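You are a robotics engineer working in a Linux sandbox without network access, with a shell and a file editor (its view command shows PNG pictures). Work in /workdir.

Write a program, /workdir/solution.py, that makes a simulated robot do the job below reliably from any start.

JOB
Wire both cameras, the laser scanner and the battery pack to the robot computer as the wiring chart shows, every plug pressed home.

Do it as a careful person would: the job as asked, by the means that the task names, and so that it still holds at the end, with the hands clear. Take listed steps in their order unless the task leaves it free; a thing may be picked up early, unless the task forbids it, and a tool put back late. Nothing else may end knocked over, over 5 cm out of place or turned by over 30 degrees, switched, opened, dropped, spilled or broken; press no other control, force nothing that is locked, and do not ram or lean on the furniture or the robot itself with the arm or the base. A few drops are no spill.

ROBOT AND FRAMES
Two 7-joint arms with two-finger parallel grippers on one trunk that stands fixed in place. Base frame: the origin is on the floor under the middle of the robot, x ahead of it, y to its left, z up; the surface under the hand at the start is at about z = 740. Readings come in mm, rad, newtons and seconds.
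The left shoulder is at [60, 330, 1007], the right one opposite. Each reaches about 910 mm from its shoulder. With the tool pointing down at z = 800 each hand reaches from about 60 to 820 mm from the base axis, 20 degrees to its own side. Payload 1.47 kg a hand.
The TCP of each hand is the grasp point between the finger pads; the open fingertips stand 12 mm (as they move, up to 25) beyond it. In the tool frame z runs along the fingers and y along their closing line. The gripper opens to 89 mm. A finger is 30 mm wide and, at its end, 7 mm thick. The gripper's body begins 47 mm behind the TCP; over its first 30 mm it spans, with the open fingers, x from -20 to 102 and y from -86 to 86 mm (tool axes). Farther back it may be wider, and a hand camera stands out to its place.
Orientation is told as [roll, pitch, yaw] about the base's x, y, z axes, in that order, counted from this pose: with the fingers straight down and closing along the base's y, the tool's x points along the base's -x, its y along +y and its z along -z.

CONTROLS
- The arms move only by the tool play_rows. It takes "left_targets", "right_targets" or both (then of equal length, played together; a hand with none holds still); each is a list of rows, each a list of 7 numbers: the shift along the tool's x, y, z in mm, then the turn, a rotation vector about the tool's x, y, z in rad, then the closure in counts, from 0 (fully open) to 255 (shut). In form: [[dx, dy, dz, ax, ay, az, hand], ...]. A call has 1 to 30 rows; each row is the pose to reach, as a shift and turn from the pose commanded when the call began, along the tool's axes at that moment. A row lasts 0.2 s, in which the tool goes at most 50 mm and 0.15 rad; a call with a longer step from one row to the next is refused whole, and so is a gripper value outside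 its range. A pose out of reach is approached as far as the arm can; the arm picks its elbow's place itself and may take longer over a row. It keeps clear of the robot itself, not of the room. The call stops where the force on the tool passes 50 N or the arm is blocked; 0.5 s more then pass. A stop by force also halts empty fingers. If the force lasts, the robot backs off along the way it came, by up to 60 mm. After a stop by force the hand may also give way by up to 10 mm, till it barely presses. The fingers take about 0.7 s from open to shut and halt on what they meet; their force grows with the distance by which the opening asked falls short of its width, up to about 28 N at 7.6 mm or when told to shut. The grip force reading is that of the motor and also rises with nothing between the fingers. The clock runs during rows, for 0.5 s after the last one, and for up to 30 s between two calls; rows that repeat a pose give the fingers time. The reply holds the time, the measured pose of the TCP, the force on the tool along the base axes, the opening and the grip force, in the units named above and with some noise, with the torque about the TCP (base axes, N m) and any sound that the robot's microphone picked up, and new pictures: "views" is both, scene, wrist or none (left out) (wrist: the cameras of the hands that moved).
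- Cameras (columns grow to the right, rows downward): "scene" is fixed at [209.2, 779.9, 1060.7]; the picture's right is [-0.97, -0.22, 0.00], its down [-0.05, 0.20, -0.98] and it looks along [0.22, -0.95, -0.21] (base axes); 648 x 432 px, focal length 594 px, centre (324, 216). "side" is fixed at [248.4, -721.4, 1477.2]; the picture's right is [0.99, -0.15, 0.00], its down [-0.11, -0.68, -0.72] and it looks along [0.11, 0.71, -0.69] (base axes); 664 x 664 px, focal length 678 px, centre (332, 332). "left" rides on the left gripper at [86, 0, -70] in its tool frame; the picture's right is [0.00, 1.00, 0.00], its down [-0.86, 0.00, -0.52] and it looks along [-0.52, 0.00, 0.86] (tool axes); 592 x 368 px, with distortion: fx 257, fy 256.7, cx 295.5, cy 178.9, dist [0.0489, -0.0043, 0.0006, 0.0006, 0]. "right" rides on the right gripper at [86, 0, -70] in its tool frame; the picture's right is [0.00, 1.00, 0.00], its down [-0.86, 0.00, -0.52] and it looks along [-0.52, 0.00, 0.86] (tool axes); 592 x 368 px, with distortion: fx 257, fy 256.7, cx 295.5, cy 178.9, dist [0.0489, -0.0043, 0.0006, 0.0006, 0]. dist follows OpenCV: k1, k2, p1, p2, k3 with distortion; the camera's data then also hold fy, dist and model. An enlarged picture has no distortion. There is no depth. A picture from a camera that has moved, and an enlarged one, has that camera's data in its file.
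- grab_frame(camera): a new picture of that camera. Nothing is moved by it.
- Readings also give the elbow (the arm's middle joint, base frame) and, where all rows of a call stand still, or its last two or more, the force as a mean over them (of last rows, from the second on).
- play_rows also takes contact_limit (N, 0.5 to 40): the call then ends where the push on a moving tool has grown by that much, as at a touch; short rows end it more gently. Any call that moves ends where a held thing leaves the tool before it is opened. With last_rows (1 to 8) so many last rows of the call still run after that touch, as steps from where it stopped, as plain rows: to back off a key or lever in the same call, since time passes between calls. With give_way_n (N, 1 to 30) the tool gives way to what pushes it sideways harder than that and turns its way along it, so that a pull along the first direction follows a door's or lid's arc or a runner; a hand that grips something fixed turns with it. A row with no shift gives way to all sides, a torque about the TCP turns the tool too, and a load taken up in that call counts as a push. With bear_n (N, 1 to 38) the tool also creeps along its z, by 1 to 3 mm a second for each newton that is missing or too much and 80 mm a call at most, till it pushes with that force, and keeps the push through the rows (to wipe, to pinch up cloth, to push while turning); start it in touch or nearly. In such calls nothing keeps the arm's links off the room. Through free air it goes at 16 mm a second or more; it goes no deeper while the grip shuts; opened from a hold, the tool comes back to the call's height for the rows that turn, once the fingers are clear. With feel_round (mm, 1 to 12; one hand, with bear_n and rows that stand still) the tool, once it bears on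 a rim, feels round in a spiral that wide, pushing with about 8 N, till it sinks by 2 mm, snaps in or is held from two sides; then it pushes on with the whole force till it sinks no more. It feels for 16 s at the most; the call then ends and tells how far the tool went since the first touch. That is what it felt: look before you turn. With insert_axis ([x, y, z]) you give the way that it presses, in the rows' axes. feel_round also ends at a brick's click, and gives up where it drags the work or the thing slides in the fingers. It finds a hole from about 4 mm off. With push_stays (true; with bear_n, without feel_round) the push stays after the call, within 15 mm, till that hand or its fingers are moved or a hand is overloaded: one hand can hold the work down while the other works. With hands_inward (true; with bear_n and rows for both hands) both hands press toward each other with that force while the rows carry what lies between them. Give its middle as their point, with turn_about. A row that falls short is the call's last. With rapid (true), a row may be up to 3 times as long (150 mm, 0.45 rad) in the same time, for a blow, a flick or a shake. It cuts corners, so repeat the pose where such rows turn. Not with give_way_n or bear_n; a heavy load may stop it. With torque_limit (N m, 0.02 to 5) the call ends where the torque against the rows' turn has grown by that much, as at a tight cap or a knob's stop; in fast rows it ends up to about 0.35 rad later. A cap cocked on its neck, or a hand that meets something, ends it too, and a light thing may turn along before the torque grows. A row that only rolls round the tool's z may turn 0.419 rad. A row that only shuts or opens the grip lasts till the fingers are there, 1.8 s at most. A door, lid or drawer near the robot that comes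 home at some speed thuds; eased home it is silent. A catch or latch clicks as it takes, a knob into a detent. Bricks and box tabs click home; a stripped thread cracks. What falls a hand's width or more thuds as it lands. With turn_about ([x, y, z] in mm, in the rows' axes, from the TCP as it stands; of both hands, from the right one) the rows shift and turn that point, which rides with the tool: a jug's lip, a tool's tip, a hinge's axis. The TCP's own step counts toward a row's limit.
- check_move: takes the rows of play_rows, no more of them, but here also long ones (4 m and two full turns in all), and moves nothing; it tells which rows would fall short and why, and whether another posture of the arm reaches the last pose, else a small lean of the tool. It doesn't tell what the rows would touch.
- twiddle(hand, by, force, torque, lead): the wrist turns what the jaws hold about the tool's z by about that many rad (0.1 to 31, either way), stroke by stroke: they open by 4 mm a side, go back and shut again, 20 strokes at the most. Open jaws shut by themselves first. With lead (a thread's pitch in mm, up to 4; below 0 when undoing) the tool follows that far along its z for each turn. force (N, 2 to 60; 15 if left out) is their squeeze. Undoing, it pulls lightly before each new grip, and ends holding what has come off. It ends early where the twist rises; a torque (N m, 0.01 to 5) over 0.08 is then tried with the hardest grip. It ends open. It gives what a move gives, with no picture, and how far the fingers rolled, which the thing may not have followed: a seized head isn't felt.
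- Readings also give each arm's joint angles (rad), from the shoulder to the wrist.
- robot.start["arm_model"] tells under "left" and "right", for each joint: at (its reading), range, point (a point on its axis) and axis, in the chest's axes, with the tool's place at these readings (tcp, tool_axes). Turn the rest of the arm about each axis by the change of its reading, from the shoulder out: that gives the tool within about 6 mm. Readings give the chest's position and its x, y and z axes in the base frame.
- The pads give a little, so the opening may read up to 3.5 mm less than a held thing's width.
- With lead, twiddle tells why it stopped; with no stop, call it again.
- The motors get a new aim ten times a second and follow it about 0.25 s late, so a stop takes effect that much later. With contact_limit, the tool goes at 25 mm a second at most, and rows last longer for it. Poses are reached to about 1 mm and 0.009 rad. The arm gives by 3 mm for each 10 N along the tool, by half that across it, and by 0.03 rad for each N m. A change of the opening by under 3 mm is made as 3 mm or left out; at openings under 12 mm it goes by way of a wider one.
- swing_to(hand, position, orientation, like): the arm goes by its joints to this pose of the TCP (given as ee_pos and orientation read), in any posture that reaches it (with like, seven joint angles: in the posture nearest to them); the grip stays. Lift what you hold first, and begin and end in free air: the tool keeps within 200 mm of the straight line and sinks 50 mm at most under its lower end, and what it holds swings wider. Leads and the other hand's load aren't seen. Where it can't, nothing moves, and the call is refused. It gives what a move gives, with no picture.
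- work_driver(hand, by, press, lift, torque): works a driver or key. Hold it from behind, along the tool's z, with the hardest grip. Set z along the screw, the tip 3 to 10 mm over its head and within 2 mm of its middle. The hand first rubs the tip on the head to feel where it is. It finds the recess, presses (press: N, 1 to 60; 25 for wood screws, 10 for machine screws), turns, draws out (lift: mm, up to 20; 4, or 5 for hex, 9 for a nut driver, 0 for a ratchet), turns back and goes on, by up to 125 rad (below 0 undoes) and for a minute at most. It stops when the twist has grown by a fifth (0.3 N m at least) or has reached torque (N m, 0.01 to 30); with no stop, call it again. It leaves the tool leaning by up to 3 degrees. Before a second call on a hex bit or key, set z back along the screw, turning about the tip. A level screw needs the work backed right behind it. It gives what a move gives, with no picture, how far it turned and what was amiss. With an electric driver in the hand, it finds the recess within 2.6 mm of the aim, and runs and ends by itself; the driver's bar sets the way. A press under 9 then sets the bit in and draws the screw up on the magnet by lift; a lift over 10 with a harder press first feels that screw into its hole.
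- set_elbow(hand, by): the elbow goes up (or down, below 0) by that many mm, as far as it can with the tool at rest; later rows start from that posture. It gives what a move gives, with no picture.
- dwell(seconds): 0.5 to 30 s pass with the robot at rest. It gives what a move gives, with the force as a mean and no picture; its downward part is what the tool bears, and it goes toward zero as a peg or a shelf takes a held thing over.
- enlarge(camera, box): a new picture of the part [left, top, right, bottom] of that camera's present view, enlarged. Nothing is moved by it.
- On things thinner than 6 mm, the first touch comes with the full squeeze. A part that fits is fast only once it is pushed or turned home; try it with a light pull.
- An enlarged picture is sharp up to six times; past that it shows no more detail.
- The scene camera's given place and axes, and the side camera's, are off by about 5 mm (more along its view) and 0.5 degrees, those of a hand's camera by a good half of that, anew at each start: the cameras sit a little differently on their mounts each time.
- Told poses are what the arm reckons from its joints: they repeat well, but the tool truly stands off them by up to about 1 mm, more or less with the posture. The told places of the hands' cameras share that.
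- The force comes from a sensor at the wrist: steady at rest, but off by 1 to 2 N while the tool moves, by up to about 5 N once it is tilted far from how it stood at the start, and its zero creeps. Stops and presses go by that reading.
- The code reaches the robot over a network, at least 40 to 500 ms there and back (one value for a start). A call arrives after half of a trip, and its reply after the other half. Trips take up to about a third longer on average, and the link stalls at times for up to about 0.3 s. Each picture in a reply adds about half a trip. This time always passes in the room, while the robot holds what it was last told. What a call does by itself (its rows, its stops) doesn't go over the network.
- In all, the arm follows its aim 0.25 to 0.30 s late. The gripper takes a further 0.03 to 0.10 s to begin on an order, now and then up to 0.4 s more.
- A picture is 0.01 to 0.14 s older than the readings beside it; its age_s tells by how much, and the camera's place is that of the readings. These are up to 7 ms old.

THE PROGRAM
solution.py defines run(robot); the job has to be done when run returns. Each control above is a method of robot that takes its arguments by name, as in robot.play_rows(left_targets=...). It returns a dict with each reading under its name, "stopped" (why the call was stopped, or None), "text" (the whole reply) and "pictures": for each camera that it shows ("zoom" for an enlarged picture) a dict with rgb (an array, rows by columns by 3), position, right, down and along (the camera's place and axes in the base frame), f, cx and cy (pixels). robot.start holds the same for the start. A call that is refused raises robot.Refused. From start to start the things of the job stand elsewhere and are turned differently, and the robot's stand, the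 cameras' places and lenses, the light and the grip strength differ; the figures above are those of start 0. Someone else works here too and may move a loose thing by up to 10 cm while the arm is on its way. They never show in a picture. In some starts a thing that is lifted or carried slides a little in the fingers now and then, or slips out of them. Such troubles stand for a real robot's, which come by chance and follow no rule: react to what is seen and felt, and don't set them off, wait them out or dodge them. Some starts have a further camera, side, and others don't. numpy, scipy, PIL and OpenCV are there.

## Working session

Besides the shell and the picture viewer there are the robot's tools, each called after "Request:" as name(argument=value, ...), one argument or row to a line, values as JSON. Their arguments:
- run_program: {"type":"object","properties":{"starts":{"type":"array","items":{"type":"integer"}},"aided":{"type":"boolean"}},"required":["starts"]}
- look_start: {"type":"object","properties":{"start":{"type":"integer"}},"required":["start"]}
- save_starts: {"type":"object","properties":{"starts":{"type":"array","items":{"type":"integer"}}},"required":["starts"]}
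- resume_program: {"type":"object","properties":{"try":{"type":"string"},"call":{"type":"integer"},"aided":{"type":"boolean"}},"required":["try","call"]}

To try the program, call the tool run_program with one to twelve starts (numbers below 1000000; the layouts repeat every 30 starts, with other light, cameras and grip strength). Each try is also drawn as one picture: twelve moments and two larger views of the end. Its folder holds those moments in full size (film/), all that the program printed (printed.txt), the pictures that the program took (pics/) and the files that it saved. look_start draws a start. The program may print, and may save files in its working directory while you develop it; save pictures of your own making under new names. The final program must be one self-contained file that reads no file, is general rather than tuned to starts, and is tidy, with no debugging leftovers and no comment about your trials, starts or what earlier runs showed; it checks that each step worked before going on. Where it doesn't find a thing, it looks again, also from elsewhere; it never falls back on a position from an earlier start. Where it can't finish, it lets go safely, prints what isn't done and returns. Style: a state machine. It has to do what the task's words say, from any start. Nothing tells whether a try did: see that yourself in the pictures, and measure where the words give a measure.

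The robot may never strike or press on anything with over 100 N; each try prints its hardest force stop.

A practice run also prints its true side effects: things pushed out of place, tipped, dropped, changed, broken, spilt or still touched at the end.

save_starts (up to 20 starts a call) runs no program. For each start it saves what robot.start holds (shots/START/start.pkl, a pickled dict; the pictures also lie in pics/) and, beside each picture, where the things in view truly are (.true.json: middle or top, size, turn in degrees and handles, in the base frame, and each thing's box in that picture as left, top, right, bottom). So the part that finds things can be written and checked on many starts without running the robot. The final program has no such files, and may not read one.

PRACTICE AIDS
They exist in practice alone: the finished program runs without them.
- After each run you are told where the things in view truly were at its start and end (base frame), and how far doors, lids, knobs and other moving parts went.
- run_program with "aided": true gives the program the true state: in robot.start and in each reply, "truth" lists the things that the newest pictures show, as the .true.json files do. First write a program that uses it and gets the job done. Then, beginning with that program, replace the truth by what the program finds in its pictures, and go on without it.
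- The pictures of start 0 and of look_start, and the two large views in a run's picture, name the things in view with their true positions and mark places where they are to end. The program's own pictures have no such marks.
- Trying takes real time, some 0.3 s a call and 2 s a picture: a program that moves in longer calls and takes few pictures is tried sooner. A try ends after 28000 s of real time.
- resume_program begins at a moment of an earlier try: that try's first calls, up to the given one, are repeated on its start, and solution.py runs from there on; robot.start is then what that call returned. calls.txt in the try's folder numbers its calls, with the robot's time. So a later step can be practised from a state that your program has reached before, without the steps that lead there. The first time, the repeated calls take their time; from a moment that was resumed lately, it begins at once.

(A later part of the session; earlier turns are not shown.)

```bash
cd /workdir; grep -oh 'heard: [a-z ,]*' runs/012*/log.txt runs/011*/log.txt | sort | uniq -c; grep -h 'refused\|50 N\|blocked' runs/012*/log.txt | sed 's/q\[[^]]*\]//' | cut -c1-250; cat dev/o3.py; cat dev/o1.py | head -30
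```

```text
      3 heard: pop
      1 heard: pop 
      1 heard: pop, thud
     19 heard: snap
      4 heard: snap 
      1 heard: thud
      1 heard: thud 
!! carry: swing_to was refused: it found no way there; nothing moved
    #313 play_ l t473 p[463.  119.  841.1]  F[0.2 0.6 1.2] M[12. -2.  7.] gap12.0 stopped in row 2 (left hand): the force on the tool passed its limit at 50 N (the readings stops so far: 1, the hardest at 50 N | stopped in row 2 (left hand): the forc
    #315 swing l t476 p[436.4  61.4 843.3]  F[ 0.  -1.   0.5] M[16. -2. -1.] gap12.0  heard: pop | stops so far: 1, the hardest at 50 N
    #316 swing l t478 p[409.9   4.1 845.5]  F[ 0.  -0.6  0.3] M[10. -2. -2.] gap12.0  stops so far: 1, the hardest at 50 N
    #317 swing l t479 p[384.6 -52.8 847.6]  F[ 0.1 -0.6  0.1] M[ 9.  1. -4.] gap12.0  stops so far: 1, the hardest at 50 N
    #318 swing l t481 p[ 357.5 -110.9  849.9]  F[ 0.3 -0.7  0.2] M[10.  3. -5.] gap12.0  stops so far: 1, the hardest at 50 N
    #319 play_ l t482 p[ 357.7 -109.8  794.5]  F[ 0.1 -0.4  0.2] M[ 8. -2. -3.] gap12.0  stops so far: 1, the hardest at 50 N
    #320 play_ l t484 p[ 358.2 -110.2  772. ]  F[-0.1 -0.6  0.2] M[11. -5. -3.] gap12.0  stops so far: 1, the hardest at 50 N
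    #321 play_ l t485 p[ 358.2 -110.2  772.1]  F[ 0.  -0.6  0.3] M[ 8. -3. -3.] gap30.0  stops so far: 1, the hardest at 50 N
    #322 play_ l t487 p[ 357.9 -110.2  910.4]  F[ 0.1 -0.5  0.5] M[ 8. -1. -4.] gap30.0  stops so far: 1, the hardest at 50 N
    #323 swing l t489 p[ 377.2   91.4 1064.2]  F[-0.1 -0.8  0.3] M[11. -2. -1.] gap30.0  stops so far: 1, the hardest at 50 N
    #324 swing l t491 p[ 315.6  257.6 1062.5]  F[-0.1 -0.8  0.5] M[11. -2. -3.] gap30.0  stops so far: 1, the hardest at 50 N
    #333 play_ r t497 p[ 315.8 -315.9 1062.3]  F[ 0.7  0.1 -0.3] M[1. 8. 6.] gap24.8  stops so far: 1, the hardest at 50 N
    #334 swing r t498 p[ 332.6 -262.6  968. ]  F[0.4 0.6 0.1] M[-7.  4.  5.] gap24.8  stops so far: 1, the hardest at 50 N
    #335 swing r t500 p[ 343.9 -229.2  910.3]  F[-0.2  0.2  0.4] M[-1. -5.  2.] gap24.8  stops so far: 1, the hardest at 50 N
    #336 play_ r t501 p[ 343.4 -229.4  801.9]  F[0.1 0.6 0.5] M[-6. -2.  3.] gap24.8  stops so far: 1, the hardest at 50 N
    #338 play_ r t504 p[ 342.  -228.5  784.6]  F[0.  0.6 0.2] M[-7. -1.  5.] gap24.8  stops so far: 1, the hardest at 50 N
    #339 play_ r t506 p[ 341.9 -228.9  770.4]  F[0.3 0.4 0.2] M[-5.  2.  2.] gap24.8  stops so far: 1, the hardest at 50 N
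    #340 play_ r t507 p[ 342.8 -228.7  770.6]  F[0.2 0.4 0.7] M[-5. -1.  3.] gap17.2  stops so far: 1, the hardest at 50 N
    #341 play_ r t509 p[ 342.3 -228.5  850.8]  F[ 0.2  0.4 -0.2] M[-6.  3.  2.] gap17.2  stops so far: 1, the hardest at 50 N
    #343 swing r t512 p[ 362.7 -156.4  856.1]  F[-0.3  0.2 -0.4] M[-5. -3.  0.] gap17.2  stops so far: 1, the hardest at 50 N
    #344 swing r t513 p[383.  -83.3 860.8]  F[-0.5 -0.1 -0.5] M[-1. -6.  1.] gap17.2  stops so far: 1, the hardest at 50 N
    #345 swing r t515 p[404.3 -11.9 866.7]  F[-0.3 -0.4 -0.9] M[ 2. -8.  2.] gap17.2  stops so far: 1, the hardest at 50 N
    #346 play_ r t516 p[449.2 -11.8 861.6]  F[-0.6 -0.2 -0.6] M[ 1. -8. -1.] gap17.2  stops so far: 1, the hardest at 50 N
    #348 play_ r t518 p[448.6 -12.  841.2]  F[-0.3 -0.3 -0.6] M[ 2. -7.  1.] gap17.2  stops so far: 1, the hardest at 50 N
    #350 play_ r t520 p[448.8 -10.5 829.4]  F[-0.3 -0.4 -0.7] M[ 3. -8.  1.] gap17.2  stops so far: 1, the hardest at 50 N
    #351 play_ r t538 p[447.7 -12.1 819.9]  F[-2.8  2.7 12.3] M[ 14. -33. -12.] gap17.2  the right tool went since the first touch: [-1.1, -2.5, -4.1] | stops so far: 1, the hardest at 50 N
    #352 play_ r t539 p[447.5 -12.  819.7]  F[-2.6  0.8 16.1] M[ 11. -39.  -9.] gap17.2  stops so far: 1, the hardest at 50 N
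    #353 play_ r t540 p[447.6 -11.9 818.9]  F[-3.4  0.5 19.2] M[  6. -43. -13.] gap17.2  stops so far: 1, the hardest at 50 N
    #354 play_ r t542 p[447.9 -11.9 818.2]  F[-2.9 -1.2 23.8] M[ 25. -27.  -6.] gap17.2  stops so far: 1, the hardest at 50 N
    #355 play_ r t543 p[447.9 -12.  818. ]  F[-3.3 -2.1 28.7] M[ 31. -25.  -8.] gap17.2  stops so far: 1, the hardest at 50 N
    #356 play_ r t544 p[448.  -12.  817.8]  F[-4.7 -3.6 33.4] M[ 36. -24.  -5.] gap17.2  stops so far: 1, the hardest at 50 N
    #357 play_ r t545 p[449.6 -13.4 816.2]  F[-3.6 -2.3 27.3] M[ 20. -41. -21.] gap17.2  stops so far: 1, the hardest at 50 N
    #358 play_ r t547 p[449.6 -13.4 816.2]  F[-0.3 -0.1 -0.2] M[ 1. -6.  0.] gap26.0  stops so far: 1, the hardest at 50 N
    #359 play_ r t548 p[397.4 -25.7 821.6]  F[ 0.   0.  -0.5] M[ 0. -5. -1.] gap26.0  stops so far: 1, the hardest at 50 N
    #360 play_ r t550 p[398.2 -15.  838. ]  F[-0.2 -0.1 -0.7] M[ 1. -9.  0.] gap26.0  stops so far: 1, the hardest at 50 N
    #362 play_ r t552 p[388.5 -15.4 888.1]  F[-0.3  0.1 -0.5] M[ 0. -8. -2.] gap26.0  stops so far: 1, the hardest at 50 N
    #363 play_ r t553 p[388.8 -16.1 888.1]  F[-0.1  0.1 -0.5] M[ 0. -6. -2.] gap30.0  stops so far: 1, the hardest at 50 N
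    #364 play_ r t554 p[389.4 -15.8 909.9]  F[-0.3  0.1 -0.5] M[ 0. -7. -2.] gap30.0  stops so far: 1, the hardest at 50 N
    #365 swing r t556 p[ 457.  -181.8  987.1]  F[-0.2  0.6 -0.1] M[-7. -2. -5.] gap30.0  stops so far: 1, the hardest at 50 N
    #366 swing r t558 p[ 402.6 -290.6 1001.2]  F[ 0.2  0.5 -0.1] M[-8.  3. -2.] gap30.0  stops so far: 1, the hardest at 50 N
    #367 swing r t559 p[ 315.6 -316.6 1062.6]  F[ 0.8  0.4 -0.2] M[-4.  9. 10.] gap30.0  stops so far: 1, the hardest at 50 N
    #374 play_ r t565 p[ 315.7 -316.4 1062.4]  F[ 0.7  0.5 -0.1] M[-6.  8.  8.] gap25.2  stops so far: 1, the hardest at 50 N
    #375 swing r t567 p[ 297.6 -169.5 1011.4]  F[ 0.4  0.6 -0.3] M[-10.   4.  -4.] gap25.2  stops so far: 1, the hardest at 50 N
    #376 swing r t569 p[280.3 -22.9 961.3]  F[ 0.3 -0.1 -0.4] M[ 0.  1. -1.] gap25.2  stops so far: 1, the hardest at 50 N
    #377 swing r t571 p[260.9 124.7 909.8]  F[0.9 0.1 0.1] M[-2.  8. 12.] gap25.2  stops so far: 1, the hardest at 50 N
    #378 play_ r t573 p[260.4 124.5 799.6]  F[0.9 0.3 0. ] M[-3.  8. 10.] gap25.2  stops so far: 1, the hardest at 50 N
    #380 play_ r t575 p[260.7 125.2 781.8]  F[ 0.9 -0.2  0.1] M[ 0.  7. 10.] gap25.2  stops so far: 1, the hardest at 50 N
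    #381 play_ r t577 p[260.5 125.3 768.2]  F[ 0.9  0.1 -0.1] M[ 1.  8. 12.] gap25.2  stops so far: 1, the hardest at 50 N
    #382 play_ r t579 p[260.6 125.2 768.2]  F[ 1.   0.1 -0.2] M[ 1.  8. 11.] gap17.2  stops so far: 1, the hardest at 50 N
    #383 play_ r t581 p[260.9 124.8 849.5]  F[ 0.7  0.  -0.1] M[0. 6. 8.] gap17.2  stops so far: 1, the hardest at 50 N
    #385 swing r t584 p[334.2  74.7 860.5]  F[ 0.4  0.4 -0.3] M[-4.  6.  2.] gap17.2  stops so far: 1, the hardest at 50 N
    #386 swing r t585 p[406.6  25.1 871.3]  F[ 0.1  0.  -0.6] M[ 1. -1. -1.] gap17.2  stops so far: 1, the hardest at 50 N
    #387 play_ r t587 p[451.2  24.6 866.4]  F[ 0.   0.2 -0.4] M[-2.  0. -3.] gap17.2  stops so far: 1, the hardest at 50 N
    #389 play_ r t589 p[452.2  26.7 846.3]  F[ 0.2  0.2 -0.6] M[-2.  0. -2.] gap17.2  stops so far: 1, the hardest at 50 N
    #391 play_ r t591 p[451.6  26.2 833.8]  F[ 0.1  0.4 -0.4] M[-5. -1. -5.] gap17.2  stops so far: 1, the hardest at 50 N
    #392 play_ r t601 p[452.8  28.5 825.3]  F[ 0.6  0.2 -0.2] M[-1. -2. -3.] gap17.2 stopped in row 5 (right hand): it sank and bears again, or is held from two sides; the com the right tool went since the first touch: [1.2, 1.9, -4.3] | stops so far
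    #393 play_ r t602 p[452.6  28.6 825.2]  F[-1.7 -2.3  5.6] M[ -9. -10.  -5.] gap17.2  stops so far: 1, the hardest at 50 N
    #394 play_ r t604 p[452.5  28.6 825.1]  F[-3.  -3.4  9.6] M[-18. -13. -12.] gap17.2  stops so far: 1, the hardest at 50 N
    #395 play_ r t605 p[452.4  28.5 824.9]  F[-2.3 -2.7 11.7] M[-16. -23. -11.] gap17.2  stops so far: 1, the hardest at 50 N
    #396 play_ r t606 p[452.   28.6 824.2]  F[-3.  -4.  15.2] M[-18. -24. -12.] gap17.2  stops so far: 1, the hardest at 50 N
    #397 play_ r t607 p[452.   27.9 820.3]  F[-0.7 -2.  11.7] M[ -2. -30.  -6.] gap17.2  heard: snap | stops so far: 1, the hardest at 50 N
    #398 play_ r t608 p[451.9  27.9 820.3]  F[ 0.8 -0.2  0. ] M[ 2. -6. -2.] gap17.2  stops so far: 1, the hardest at 50 N
    #399 play_ r t610 p[451.8  27.9 820.2]  F[ 0.1  0.  -0.5] M[-1. -3. -1.] gap26.0  stops so far: 1, the hardest at 50 N
    #400 play_ r t611 p[401.9  29.5 840.1]  F[ 0.1  0.  -0.5] M[ 0. -3. -1.] gap26.0  stops so far: 1, the hardest at 50 N
    #402 play_ r t614 p[391.8  29.8 889.6]  F[ 0.1  0.1 -0.4] M[-1. -3. -1.] gap26.0  stops so far: 1, the hardest at 50 N
    #403 swing r t615 p[ 353.8 -143.4  976.1]  F[-0.1  0.3 -0.4] M[-6. -4. -2.] gap26.0  stops so far: 1, the hardest at 50 N
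    #404 swing r t617 p[ 315.6 -315.8 1062.9]  F[0.9 0.1 0.2] M[-3. 10.  8.] gap26.0  stops so far: 1, the hardest at 50 N
    #409 play_ l t620 p[ 315.7  257.5 1062.8]  F[ 0.3 -0.6  0.1] M[ 7.  3. -5.] gap26.0  stops so far: 1, the hardest at 50 N
    #410 swing l t622 p[ 355.2  243.6 1079.7]  F[-0.1 -0.7 -0.3] M[ 9. -2. -1.] gap26.0  stops so far: 1, the hardest at 50 N
    #411 swing l t624 p[ 390.3  200.2 1082.1]  F[-0.1  0.  -0.7] M[ 1. -2. -1.] gap26.0  stops so far: 1, the hardest at 50 N
    #412 swing l t625 p[ 415.5  131.4 1056.1]  F[-0.6  0.1 -0.6] M[  1. -10.  -2.] gap26.0  stops so far: 1, the hardest at 50 N
    #413 swing l t627 p[ 419.9   47.4 1001.5]  F[-0.8 -0.1 -0.6] M[  5. -12.  -3.] gap26.0  stops so far: 1, the hardest at 50 N
    #414 swing l t629 p[394.9 -40.6 938.3]  F[-0.6  0.1 -0.5] M[  1. -10.  -2.] gap26.0  stops so far: 1, the hardest at 50 N
    #415 swing l t630 p[ 344.  -127.   896.7]  F[-0.4 -0.4 -0.7] M[ 6. -6.  0.] gap26.0  stops so far: 1, the hardest at 50 N
    #416 swing l t632 p[ 287.8 -207.9  910. ]  F[ 0.2 -0.3 -0.3] M[ 3.  3. -1.] gap26.0  stops so far: 1, the hardest at 50 N
    #417 play_ l t634 p[ 287.  -208.3  801.2]  F[ 0.1 -0.3 -0.2] M[ 3.  2. -1.] gap26.0  stops so far: 1, the hardest at 50 N
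    #419 play_ l t636 p[ 290.7 -211.4  784.2]  F[-0.1 -0.2 -0.4] M[ 2. -1. -1.] gap26.0  stops so far: 1, the hardest at 50 N
    #62 play_ l t116 p[595.6   1.5 812.1]  F[-2.8  0.1  2.9] M[ 9. -8.  5.] gap11.7 stopped in row 3 (left hand): the force on the tool passed its limit at 50 N (the readings stops so far: 1, the hardest at 50 N | stopped in row 3 (left hand): the fo
    #63 play_ l t118 p[595.5   1.5 812.1]  F[-0.6 -0.4 -0.1] M[ 3. -4.  0.] gap19.5  stops so far: 1, the hardest at 50 N
    #64 play_ l t120 p[553.9 -21.  830.6]  F[-0.3 -0.7 -0.2] M[ 3. -2.  5.] gap19.5  stops so far: 1, the hardest at 50 N
    #66 play_ l t123 p[545.  -25.9 881.3]  F[-0.4 -0.2 -0.1] M[ 1. -2. -1.] gap19.5  stops so far: 1, the hardest at 50 N
    #67 play_ l t124 p[545.1 -25.8 880.9]  F[-0.6 -0.2 -0.3] M[ 2. -5. -3.] gap30.7  stops so far: 1, the hardest at 50 N
    #68 play_ l t126 p[546.5 -25.7 908.6]  F[-0.2 -0.6 -0.5] M[ 6. -6.  5.] gap30.7  stops so far: 1, the hardest at 50 N
    #69 swing l t128 p[519.3 102.2 959.4]  F[-0.1 -0.3  0. ] M[2. 0. 1.] gap30.7  stops so far: 1, the hardest at 50 N
    #70 swing l t130 p[ 491.7  231.1 1010.2]  F[-0.3  0.2  0.2] M[-3. -1. -2.] gap30.4  stops so far: 1, the hardest at 50 N
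    #71 swing l t133 p[ 465.4  360.  1061.7]  F[-0.1  0.1 -0.2] M[-1. -1.  1.] gap30.7  stops so far: 1, the hardest at 50 N
    #82 play_ l t143 p[ 465.5  360.1 1062.7]  F[ 0.2  0.3 -0.4] M[-4.  3. -1.] gap24.7  stops so far: 1, the hardest at 50 N
    #83 swing l t146 p[ 441.5  178.8 1221.2]  F[ 0.2 -0.1 -0.2] M[ 2.  3. -2.] gap24.7  stops so far: 1, the hardest at 50 N
    #84 swing l t148 p[ 473.4  -14.1 1156. ]  F[ 0.   0.  -0.1] M[1. 0. 1.] gap24.7  stops so far: 1, the hardest at 50 N
    #85 swing l t150 p[530.2 -70.3 909.7]  F[ 0.  -0.1 -0.5] M[-4. -1.  2.] gap24.7  heard: thud | stops so far: 1, the hardest at 50 N
    #86 play_ l t152 p[530.3 -70.2 800.2]  F[-0.1 -0.3 -0.1] M[1. 0. 3.] gap24.7  stops so far: 1, the hardest at 50 N
    #88 play_ l t155 p[532.7 -69.8 784. ]  F[-0.2  0.1 -0.1] M[-3. -2.  3.] gap24.7  stops so far: 1, the hardest at 50 N
    #89 play_ l t157 p[532.6 -69.5 769.8]  F[ 0.1 -0.1 -0.1] M[-1.  1.  0.] gap24.7  stops so far: 1, the hardest at 50 N
    #90 play_ l t159 p[532.5 -69.5 770. ]  F[-0.4 -0.1  0.3] M[ 0. -3.  6.] gap16.9  stops so far: 1, the hardest at 50 N
    #91 play_ l t161 p[532.8 -69.6 849.9]  F[ 0.  -0.1 -0.1] M[ 1. -1.  0.] gap16.9  stops so far: 1, the hardest at 50 N
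    #93 swing l t165 p[544.7  -6.  861.4]  F[-0.4 -0.1 -0.5] M[ 0. -4.  1.] gap16.9  stops so far: 1, the hardest at 50 N
    #94 swing l t166 p[555.1  57.1 872.1]  F[-0.2 -0.3 -0.1] M[1. 1. 3.] gap17.2  stops so far: 1, the hardest at 50 N
    #95 play_ l t168 p[599.9  56.4 867.1]  F[-0.1 -0.4 -0.7] M[ 4. -3.  4.] gap17.2  stops so far: 1, the hardest at 50 N
    #97 play_ l t170 p[600.8  54.7 851.2]  F[ 0.  -0.2 -0.3] M[ 1. -2.  1.] gap17.2  stops so far: 1, the hardest at 50 N
    #99 play_ l t174 p[600.7  53.8 839.3]  F[-0.3 -0.1 -0.2] M[-1. -4.  0.] gap17.2  stops so far: 1, the hardest at 50 N
    #100 play_ l t191 p[600.4  54.  824.7]  F[3.5 2.3 7.4] M[  8. -36.   6.] gap17.2  the left tool went since the first touch: [-0.3, -0.5, -6.9] | stops so far: 1, the hardest at 50 N
    #101 play_ l t193 p[600.3  54.  824.5]  F[ 1.4  2.4 11.1] M[ 11. -33.   7.] gap16.9  stops so far: 1, the hardest at 50 N
    #102 play_ l t194 p[600.2  53.8 823.7]  F[-2.5  2.2 14.9] M[ 14. -29.  12.] gap16.9  stops so far: 1, the hardest at 50 N
    #103 play_ l t196 p[600.2  53.8 819.6]  F[ 1.4  1.1 10.7] M[  1. -29.   6.] gap16.9  heard: snap | stops so far: 1, the hardest at 50 N
    #104 play_ l t197 p[600.3  53.9 817.3]  F[-8.1  7.2 28.4] M[  5. -47.  15.] gap16.9  stops so far: 1, the hardest at 50 N
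    #105 play_ l t199 p[600.2  54.  817.3]  F[-0.3 -0.2 -0.2] M[ 3. -5.  4.] gap24.7  stops so far: 1, the hardest at 50 N
    #106 play_ l t202 p[545.5  52.4 819.2]  F[ 0.1 -0.2  0.2] M[2. 4. 2.] gap24.7  stops so far: 1, the hardest at 50 N
    #107 play_ l t203 p[550.5  55.5 839. ]  F[0.  0.  0.1] M[0. 2. 1.] gap24.7  stops so far: 1, the hardest at 50 N
    #109 play_ l t206 p[540.3  55.1 888.9]  F[-0.2 -0.3 -0.1] M[ 3. -4.  4.] gap24.7  stops so far: 1, the hardest at 50 N
    #110 swing l t208 p[502.  209.2 975.6]  F[-0.3  0.4 -0.1] M[-3. -3.  2.] gap24.7  stops so far: 1, the hardest at 50 N
    #111 swing l t210 p[ 465.4  361.2 1062.2]  F[-0.2 -0.2 -0.4] M[-1. -1.  3.] gap24.7  stops so far: 1, the hardest at 50 N
    #116 play_ l t216 p[ 464.5  360.9 1062.4]  F[ 0.   0.1 -0.2] M[-3.  1.  3.] gap28.1  stops so far: 1, the hardest at 50 N
    #117 swing l t218 p[ 473.7  326.9 1024.8]  F[ 0.3  0.  -0.1] M[0. 5. 0.] gap28.1  stops so far: 1, the hardest at 50 N
    #118 swing l t220 p[482.8 292.7 986.6]  F[ 0.1 -0.3  0. ] M[6. 3. 1.] gap28.1  stops so far: 1, the hardest at 50 N
    #119 swing l t222 p[490.5 258.8 948.5]  F[0.  0.  0.1] M[ 0.  1. -1.] gap28.1  stops so far: 1, the hardest at 50 N
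< truncated lines 124-158 >
....4]  F[ 0.  -0.1  0.1] M[ 2.  1. -1.] gap26.5  stops so far: 1, the hardest at 50 N
    #169 play_ l t303 p[427.9 -97.9 784.1]  F[-0.4  0.   0.4] M[ 1. -3. -1.] gap26.5  stops so far: 1, the hardest at 50 N
    #170 play_ l t305 p[430.3 -98.3 770.6]  F[-0.2 -0.1  0.3] M[ 4. -2.  0.] gap26.5  stops so far: 1, the hardest at 50 N
    #171 play_ l t306 p[430.2 -98.2 770.8]  F[ 0.  -0.4  0.9] M[ 5. -2.  1.] gap17.7  stops so far: 1, the hardest at 50 N
    #172 play_ l t309 p[429.8 -98.3 850.1]  F[-0.4 -0.1 -0.2] M[ 3. -4. -1.] gap17.7  stops so far: 1, the hardest at 50 N
    #174 swing l t312 p[459.   26.4 803.4]  F[-0.4 -0.4  0.3] M[6. 0. 1.] gap17.7  stops so far: 1, the hardest at 50 N
    #175 swing l t314 p[506.3 118.5 803.2]  F[ 0.  -0.1  0.2] M[2. 2. 2.] gap17.7  stops so far: 1, the hardest at 50 N
    #176 swing l t315 p[550.1 142.8 829. ]  F[-0.7 -0.5 -0.1] M[ 1. -1.  5.] gap17.7  stops so far: 1, the hardest at 50 N
    #177 swing l t317 p[553.4 101.7 859.8]  F[-0.1 -0.4 -0.2] M[-1. -1. 10.] gap17.7  stops so far: 1, the hardest at 50 N
    #178 play_ l t319 p[597.9  95.6 854.2]  F[-0.7 -0.9 -0.1] M[ 0.  0. 17.] gap17.7  stops so far: 1, the hardest at 50 N
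    #180 play_ l t321 p[598.4  96.  834.8]  F[-0.3 -0.7 -0.1] M[ 0.  0. 12.] gap17.7  stops so far: 1, the hardest at 50 N
    #182 play_ l t324 p[598.3  96.  822.8]  F[-0.6 -0.6 -0.1] M[ 0.  0. 14.] gap17.7  stops so far: 1, the hardest at 50 N
    #183 play_ l t332 p[598.4  92.8 813.3]  F[ 0.1 -0.9  0.6] M[-1. -4. 16.] gap17.2 stopped in row 5 (left hand): it sank and bears again, or is held from two sides; the comm the left tool went since the first touch: [0.1, -3.0, -5.4] | stops so far
    #184 play_ l t334 p[598.3  92.8 813.2]  F[-2.2  0.5  4.2] M[ 0. -9. 13.] gap17.2  stops so far: 1, the hardest at 50 N
    #185 play_ l t335 p[598.2  92.7 813. ]  F[-4.8  1.9  9. ] M[  1. -19.  17.] gap17.2  stops so far: 1, the hardest at 50 N
    #186 play_ l t337 p[598.   92.7 812.8]  F[-4.3  2.  12. ] M[  2. -19.  16.] gap17.2  stops so far: 1, the hardest at 50 N
    #187 play_ l t338 p[598.1  92.9 811.9]  F[-4.   2.1 14.5] M[  1. -31.  18.] gap17.2  stops so far: 1, the hardest at 50 N
    #188 play_ l t340 p[598.1  93.1 807.8]  F[-2.4  0.5 11.9] M[ -5. -23.  14.] gap17.2  heard: snap | stops so far: 1, the hardest at 50 N
    #189 play_ l t341 p[598.1  93.1 807.8]  F[-0.2 -1.   1.1] M[-3.  2. 18.] gap17.2  stops so far: 1, the hardest at 50 N
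    #190 play_ l t342 p[598.   93.1 807.6]  F[-0.4 -0.8  0.2] M[ 0.  1. 13.] gap25.2  stops so far: 1, the hardest at 50 N
    #191 play_ l t344 p[548.8 100.4 827.3]  F[-0.5 -0.8  0.1] M[ 0.  0. 14.] gap25.2  stops so far: 1, the hardest at 50 N
    #193 play_ l t347 p[538.6 101.2 877.7]  F[-0.3 -0.6 -0.1] M[ 0. -3. 10.] gap25.2  stops so far: 1, the hardest at 50 N
    #194 swing l t349 p[523.7 153.  915.4]  F[-0.6 -0.3  0. ] M[ 1.  0. -2.] gap25.2  stops so far: 1, the hardest at 50 N
    #195 swing l t351 p[509.2 204.9 952.1]  F[-0.4 -0.8  0. ] M[ 5. -1. -9.] gap25.2  stops so far: 1, the hardest at 50 N
    #196 swing l t353 p[494.9 256.9 989.3]  F[-0.4 -0.6  0.4] M[  4.  -5. -11.] gap25.2  stops so far: 1, the hardest at 50 N
    #197 swing l t356 p[ 479.6  308.1 1025. ]  F[-0.4 -0.3  0.1] M[ 6. -3. -4.] gap25.2  stops so far: 1, the hardest at 50 N
    #198 swing l t357 p[ 465.3  360.2 1062.3]  F[-0.1  0.2 -0.1] M[-3.  0.  1.] gap25.2  stops so far: 1, the hardest at 50 N
    #209 play_ r t370 p[ 464.5 -212.8 1062.9]  F[-1.3  0.6 -0.4] M[ -5. -12.  -8.] gap25.2  stops so far: 1, the hardest at 50 N
    #210 swing r t372 p[ 445.6 -204.1 1024.2]  F[ 0.1  0.2 -0.6] M[-2. -1.  1.] gap25.2  stops so far: 1, the hardest at 50 N
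    #211 swing r t374 p[ 426.2 -195.2  986.3]  F[-0.2 -0.6 -0.6] M[ 2. -3.  2.] gap25.2  stops so far: 1, the hardest at 50 N
    #212 swing r t376 p[ 407.5 -186.2  948.3]  F[-0.1 -0.3 -0.7] M[-4. -1.  1.] gap25.2  stops so far: 1, the hardest at 50 N
    #213 swing r t378 p[ 387.7 -176.9  909.9]  F[ 0.5 -0.1 -0.7] M[-3.  6. -1.] gap25.2  stops so far: 1, the hardest at 50 N
    #214 play_ r t380 p[ 387.1 -177.2  801.4]  F[ 0.2  0.1 -0.7] M[-5.  0.  1.] gap25.2  stops so far: 1, the hardest at 50 N
    #216 play_ r t383 p[ 387.7 -175.9  783.2]  F[-0.3 -0.1 -0.8] M[-2. -6.  3.] gap25.2  stops so far: 1, the hardest at 50 N
    #217 play_ r t385 p[ 387.2 -175.7  769.7]  F[ 0.1 -0.4 -0.7] M[ 2. -1.  1.] gap25.2  stops so far: 1, the hardest at 50 N
    #218 play_ r t386 p[ 387.2 -175.7  769.7]  F[ 0.1 -0.3 -0.3] M[ 1. -2.  1.] gap17.2  stops so far: 1, the hardest at 50 N
    #219 play_ r t389 p[ 387.2 -175.9  850.1]  F[-0.1  0.5 -1. ] M[-10.  -2.   1.] gap17.2  stops so far: 1, the hardest at 50 N
    #221 swing r t392 p[ 459.1 -191.5  833.5]  F[-0.2 -0.7 -0.4] M[ 6. -6.  5.] gap16.9  stops so far: 1, the hardest at 50 N
    #222 swing r t394 p[ 517.5 -186.8  837.5]  F[-0.4 -1.  -0.1] M[ 9. -4. 12.] gap16.9  stops so far: 1, the hardest at 50 N
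    #223 swing r t396 p[ 556.  -165.1  851.9]  F[-0.5 -1.4  0. ] M[10. -2. 21.] gap17.2  stops so far: 1, the hardest at 50 N
    #224 swing r t397 p[ 568.8 -132.4  864.8]  F[-1.  -1.8  0.3] M[ 7.  3. 25.] gap17.2  stops so far: 1, the hardest at 50 N
    #225 play_ r t399 p[ 614.5 -131.2  859.9]  F[-0.9 -1.8  0.7] M[ 7.  9. 26.] gap17.2  stops so far: 1, the hardest at 50 N
    #227 play_ r t402 p[ 616.  -130.6  839.4]  F[-0.8 -1.7  0.7] M[ 7.  8. 24.] gap17.2  stops so far: 1, the hardest at 50 N
    #229 play_ r t404 p[ 616.5 -130.9  828.1]  F[-0.8 -1.7  0.4] M[ 7.  4. 25.] gap17.2  stops so far: 1, the hardest at 50 N
    #230 play_ r t417 p[ 613.5 -133.6  818.1]  F[-1.1 -1.5  1.6] M[ 5.  3. 23.] gap17.2 stopped in row 5 (right hand): it sank and bears again, or is held from two sides; the com the right tool went since the first touch: [-3.3, -3.0, -6.5] | stops s
    #231 play_ r t418 p[ 613.3 -133.6  818.1]  F[-2.6 -2.6  5.2] M[ 4.  3. 25.] gap17.2  stops so far: 1, the hardest at 50 N
    #232 play_ r t420 p[ 613.1 -133.6  817.9]  F[-4.1 -2.4 10. ] M[ 4. -2. 24.] gap17.2  stops so far: 1, the hardest at 50 N
    #233 play_ r t421 p[ 613.  -133.5  817.7]  F[-3.9 -2.5 12.9] M[  2. -11.  18.] gap17.2  stops so far: 1, the hardest at 50 N
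    #234 play_ r t423 p[ 612.6 -134.   817.3]  F[-3.6 -2.  16.6] M[  4. -21.  16.] gap17.2  stops so far: 1, the hardest at 50 N
    #235 play_ r t424 p[ 612.5 -134.   816.9]  F[-4.2 -1.8 19.3] M[  7. -24.  21.] gap16.9  stops so far: 1, the hardest at 50 N
    #236 play_ r t426 p[ 612.7 -133.6  813. ]  F[-0.7 -0.1 15.1] M[  2. -31.  28.] gap16.9  heard: snap | stops so far: 1, the hardest at 50 N
    #237 play_ r t427 p[ 612.8 -133.5  813.1]  F[-0.8 -1.3  1.1] M[ 3.  5. 32.] gap16.9  stops so far: 1, the hardest at 50 N
    #238 play_ r t428 p[ 612.7 -133.6  813.1]  F[-0.9 -1.9  0.4] M[ 6.  3. 29.] gap24.7  stops so far: 1, the hardest at 50 N
    #239 play_ r t430 p[ 562.6 -135.5  832.9]  F[-0.9 -1.9  0.7] M[ 6.  6. 28.] gap24.7  stops so far: 1, the hardest at 50 N
    #241 play_ r t433 p[ 552.6 -135.   883.3]  F[-1.1 -1.7  0.3] M[ 6. -2. 25.] gap24.7  stops so far: 1, the hardest at 50 N
    #242 swing r t436 p[ 535.5 -150.6  919.2]  F[ 0.2 -1.2 -0.1] M[ 4. -3. 11.] gap24.7  stops so far: 1, the hardest at 50 N
    #243 swing r t437 p[ 517.7 -165.8  954.6]  F[ 0.5 -0.1 -0.5] M[-5. -1. -7.] gap24.7  stops so far: 1, the hardest at 50 N
    #244 swing r t439 p[ 500.3 -181.5  990.6]  F[ 0.1  0.7 -0.8] M[-14.   5.   4.] gap24.7  stops so far: 1, the hardest at 50 N
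    #245 swing r t441 p[ 482.8 -197.4 1026.5]  F[-0.6  1.2 -1.1] M[-15.   0.  10.] gap24.7  stops so far: 1, the hardest at 50 N
    #246 swing r t443 p[ 465.5 -212.5 1061.7]  F[-1.3  1.  -0.1] M[-10. -14.  -8.] gap24.7  stops so far: 1, the hardest at 50 N
    #253 play_ r t449 p[ 465.6 -212.7 1062. ]  F[-1.2  0.8 -0.4] M[ -5. -11.  -8.] gap24.7  stops so far: 1, the hardest at 50 N
    #254 swing r t451 p[ 472.2 -128.1  996.8]  F[-0.3  0.7 -1.2] M[-6.  0.  2.] gap24.7  stops so far: 1, the hardest at 50 N
    #255 swing r t453 p[468.  -28.4 923. ]  F[-0.1  0.6 -0.9] M[-10.   2.   3.] gap24.7  stops so far: 1, the hardest at 50 N
    #256 swing r t455 p[446.8  96.1 910.2]  F[-0.8  0.6 -0.9] M[-9. -9.  3.] gap24.7  stops so far: 1, the hardest at 50 N
    #257 play_ r t457 p[446.4  95.5 801.6]  F[-0.4  0.5 -0.7] M[-8. -5.  3.] gap24.7  stops so far: 1, the hardest at 50 N
    #259 play_ r t460 p[447.3  93.5 783.6]  F[ 0.1  0.5 -0.6] M[-7.  2.  2.] gap24.7  stops so far: 1, the hardest at 50 N
    #260 play_ r t462 p[445.5  91.6 769.9]  F[-0.3  0.3 -1. ] M[-5. -3.  2.] gap24.7  stops so far: 1, the hardest at 50 N
    #261 play_ r t464 p[445.6  91.6 770.1]  F[-0.3  1.  -0.6] M[-11.  -2.   3.] gap17.7  stops so far: 1, the hardest at 50 N
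    #262 play_ r t466 p[445.6  91.2 850. ]  F[-0.3  0.6 -1.1] M[-9. -3.  3.] gap17.7  stops so far: 1, the hardest at 50 N
    #264 swing r t469 p[487.9  34.8 812.5]  F[ 0.6 -0.3 -1.1] M[-3.  3. -2.] gap17.7  stops so far: 1, the hardest at 50 N
    #265 swing r t471 p[542.5  48.  826.3]  F[ 0.3 -0.8 -0.6] M[ 2. -3.  7.] gap17.7  stops so far: 1, the hardest at 50 N
    #266 swing r t472 p[555.1 139.1 860.2]  F[-0.2 -2.1  0.7] M[ 4.  7. 30.] gap17.7  stops so far: 1, the hardest at 50 N
    #267 play_ r t474 p[599.6 131.8 855.2]  F[-1.2 -1.7  0.2] M[ 4.  4. 31.] gap17.7  stops so far: 1, the hardest at 50 N
    #269 play_ r t477 p[601.4 131.5 836. ]  F[-0.7 -1.8  0.5] M[ 4.  7. 28.] gap17.7  stops so far: 1, the hardest at 50 N
    #271 play_ r t480 p[601.4 131.3 824.1]  F[-1.1 -2.   0.5] M[ 5.  4. 34.] gap17.7  stops so far: 1, the hardest at 50 N
    #272 play_ r t485 p[595.  129.1 805.1]  F[-1.  -1.5  0.9] M[ 3.  4. 28.] gap0.0 stopped in row 5 (right hand): the held thing left the tool; the commanded pose is now the the right tool went since the first touch: [-6.4, -2.4, -14.3] | stops so f
    #273 play_ r t486 p[596.  129.3 804.9]  F[-1.1 -2.   3.3] M[ 1.  0. 26.] gap0.0  stops so far: 1, the hardest at 50 N
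    #274 play_ r t487 p[596.8 129.2 805. ]  F[-0.8 -1.4  0.9] M[ 2.  4. 26.] gap0.0 stopped in row 2 (right hand): the held thing left the tool; the commanded pose is now the stops so far: 1, the hardest at 50 N | stopped in row 2 (right hand): the h
    #275 play_ r t489 p[596.7 129.3 805.1]  F[-0.5 -1.6  0.7] M[ 2.  3. 28.] gap8.1  stops so far: 1, the hardest at 50 N
    #276 play_ r t491 p[546.6 136.8 824.5]  F[-0.8 -1.8  0.3] M[ 3.  5. 31.] gap8.1  stops so far: 1, the hardest at 50 N
    #278 play_ r t494 p[536.9 139.  874.8]  F[-0.8 -1.7  0.5] M[ 3.  7. 29.] gap8.1  stops so far: 1, the hardest at 50 N
    #279 play_ r t495 p[537.  139.1 874.7]  F[-0.9 -1.8  0.4] M[ 2.  4. 29.] gap29.9  stops so far: 1, the hardest at 50 N
    #280 play_ r t497 p[536.6 139.3 910.1]  F[-0.6 -1.8  0.9] M[ 4. 11. 29.] gap29.9  stops so far: 1, the hardest at 50 N
    #281 swing r t499 p[568.  -86.2 955.4]  F[-0.1 -1.2  0.5] M[ 8.  2. 13.] gap29.9  stops so far: 1, the hardest at 50 N
    #282 swing r t500 p[ 502.  -226.8  985.3]  F[-0.1 -0.2 -1. ] M[-11.  -3.   2.] gap29.9  stops so far: 1, the hardest at 50 N
    #283 swing r t502 p[ 443.8 -241.3  991.9]  F[-0.1  0.9 -0.6] M[-15.   0.   6.] gap29.9  stops so far: 1, the hardest at 50 N
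    #284 swing r t504 p[ 466.9 -213.  1062.5]  F[-1.6  0.9 -0.4] M[ -7. -16. -11.] gap29.9  stops so far: 1, the hardest at 50 N
from o1 import *
def terms(self,q,ground,others):
    p,R,points,axes=self.forward(q); centres,radii=self.balls(q); T={}
    margin=np.minimum(q-self.low,self.high-q); T['lim']=short(margin,0.3,0.085).sum(1); elbow=points[:,3]
    T['ez']=short(elbow[:,2],1190,45); T['ey']=short(self.side*elbow[:,1],170,65)
    T['q4']=short(-q[:,3],-2.65,0.09)+short(q[:,3],1.0,0.22); T['q6']=short(q[:,5],-0.9,0.15)
    T['nim']=short(np.linalg.svd(self.jacobian(p,points,axes),compute_uv=False)[:,-1],0.28,0.075)
    trunk=np.linalg.norm(centres[:,6:,:2]-self.points[0,:2],axis=2)-radii[6:]-60
    trunk=np.hypot(np.maximum(trunk,0),np.clip(centres[:,6:,2]-self.points[0,2]-70,0,None)); T['trunk']=short(trunk.min(1),40,10)
    T['fore']=short(np.linalg.norm(centres[:,5:8]-centres[:,-1:],axis=2).min(1)-95,30,10)
    apart=np.linalg.norm(centres[:,:,None]-others[0],axis=3)-radii[:,None]-others[1]; T['apart']=short(apart.min((1,2)),60,17)
    u=centres[:,4:10,None]+radii[4:10,None,None]*np.array([[0,0,-1],[0.8,0,-0.6]]); T['gr']=short(ground.headroom(u).min((1,2)),30,7)
    return T
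def why(P,op,n=3):
    A=P.arm; seeds=np.vstack([P.now,A.seeds]); rows=[]
    for k,o in enumerate(op):
      for j,pl in enumerate(o.path()):
        q,ok=A.solve(np.tile(pl,(len(seeds),1)),np.tile(o.tool.R,(len(seeds),1,1)),seeds); q=q[ok]
        if not len(q): print('unreach'); continue
        T=terms(A,q,P.ground,P.others); c=sum(T.values()); i=c.argmin()
        print(k,j,len(q),q[i].round(1),{a:round(float(b[i]),1) for a,b in T.items() if b[i]>0.5},'route %.0f'%P.route(P.now,q[i])[1])
if __name__=='__main__':
  print(Arm(start(0),'left').low,Arm(start(0),'left').high)
  for i,h in ((1,'left'),(3,'right')):
    o,H,G=setup(i); P=Planner(H,h,G); print(i,H.q)
    why(P,[Stand(looking(o+[x,SIDE[h]*y,960],o+[-70,0,BENCH],-EX)) for x in (-110,-70) for y in (-30,20,70)])
  o,H,G=setup(1); L=LEADS[2]
  import importlib; src=open('o2.py').read().split('for i in (0')[0].replace('from o1 import *',''); exec(src)
  for h in HANDS: print(h); why(Planner(H,h,G),ents(L,heldpose(L,1,0.8),o+SOCKETS['LEFT'][0],G)+ents(L,heldpose(L,-1,1.15),o+SOCKETS['LEFT'][0],G))
from p1 import *
import time
class FH:
    def __init__(s,st): s.arms={h:Arm(st,h) for h in HANDS}; s.q={h:np.array(st[h+'_joint angles']) for h in HANDS}; s.hubs={h:[s.q[h],*HUBS] for h in HANDS}
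    def joints(s,h): return s.q[h]
def setup(i):
    b=[t for t in truth(i) if t['name']=='battery'][0]['centre']; o=np.array([b[0]+80,b[1]+352,0.]); H=FH(start(i)); G=Ground(o)
    for h in HANDS:
        p=Planner(H,h,G).plans([watch_stand(o,h)])
        if not p: print(i,'no watch',h)
        else: H.q[h]=p[0].postures[-1]
    return o,H,G
if __name__=='__main__':
  for i in eval(sys.argv[1]):
    o,H,G=setup(i); t=time.time(); row=[]
    for h in HANDS:
        p=Planner(H,h,G).plans([Stand(looking(o+[x,SIDE[h]*y,960],o+[-70,0,BENCH],-EX)) for x in (-110,-70) for y in (-30,20,70)]); row.append(p and round(p[0].cost))
    for L in LEADS:
        Ps=sorted([P for l,P,_ in tplugs(i) if l is L],key=lambda P:P.p[1]); row.append('|')
        for n,P in enumerate(Ps):
          op=None
          for s in (L.port,L.device):
            tc=trailing_cost(L,[Ps[1-n]],o+SOCKETS[s][0],o)
            if tc>12: continue
            op=op or grasps(L,P,G)[:6]
            pl=[Planner(H,h,G).grasp_plans(L,P,op,o+SOCKETS[s][0],(o,np.inf)) for h in HANDS]
            row.append('-+'[n]+s.replace(' ','')+'%.0f:'%tc+'/'.join('-' if not p else '%.0f%s'%(p[0].cost,'ab'[p[0].option.style[0]<0]) for p in pl))
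    print(i,o[:2],*row,round(time.time()-t),flush=True)
```

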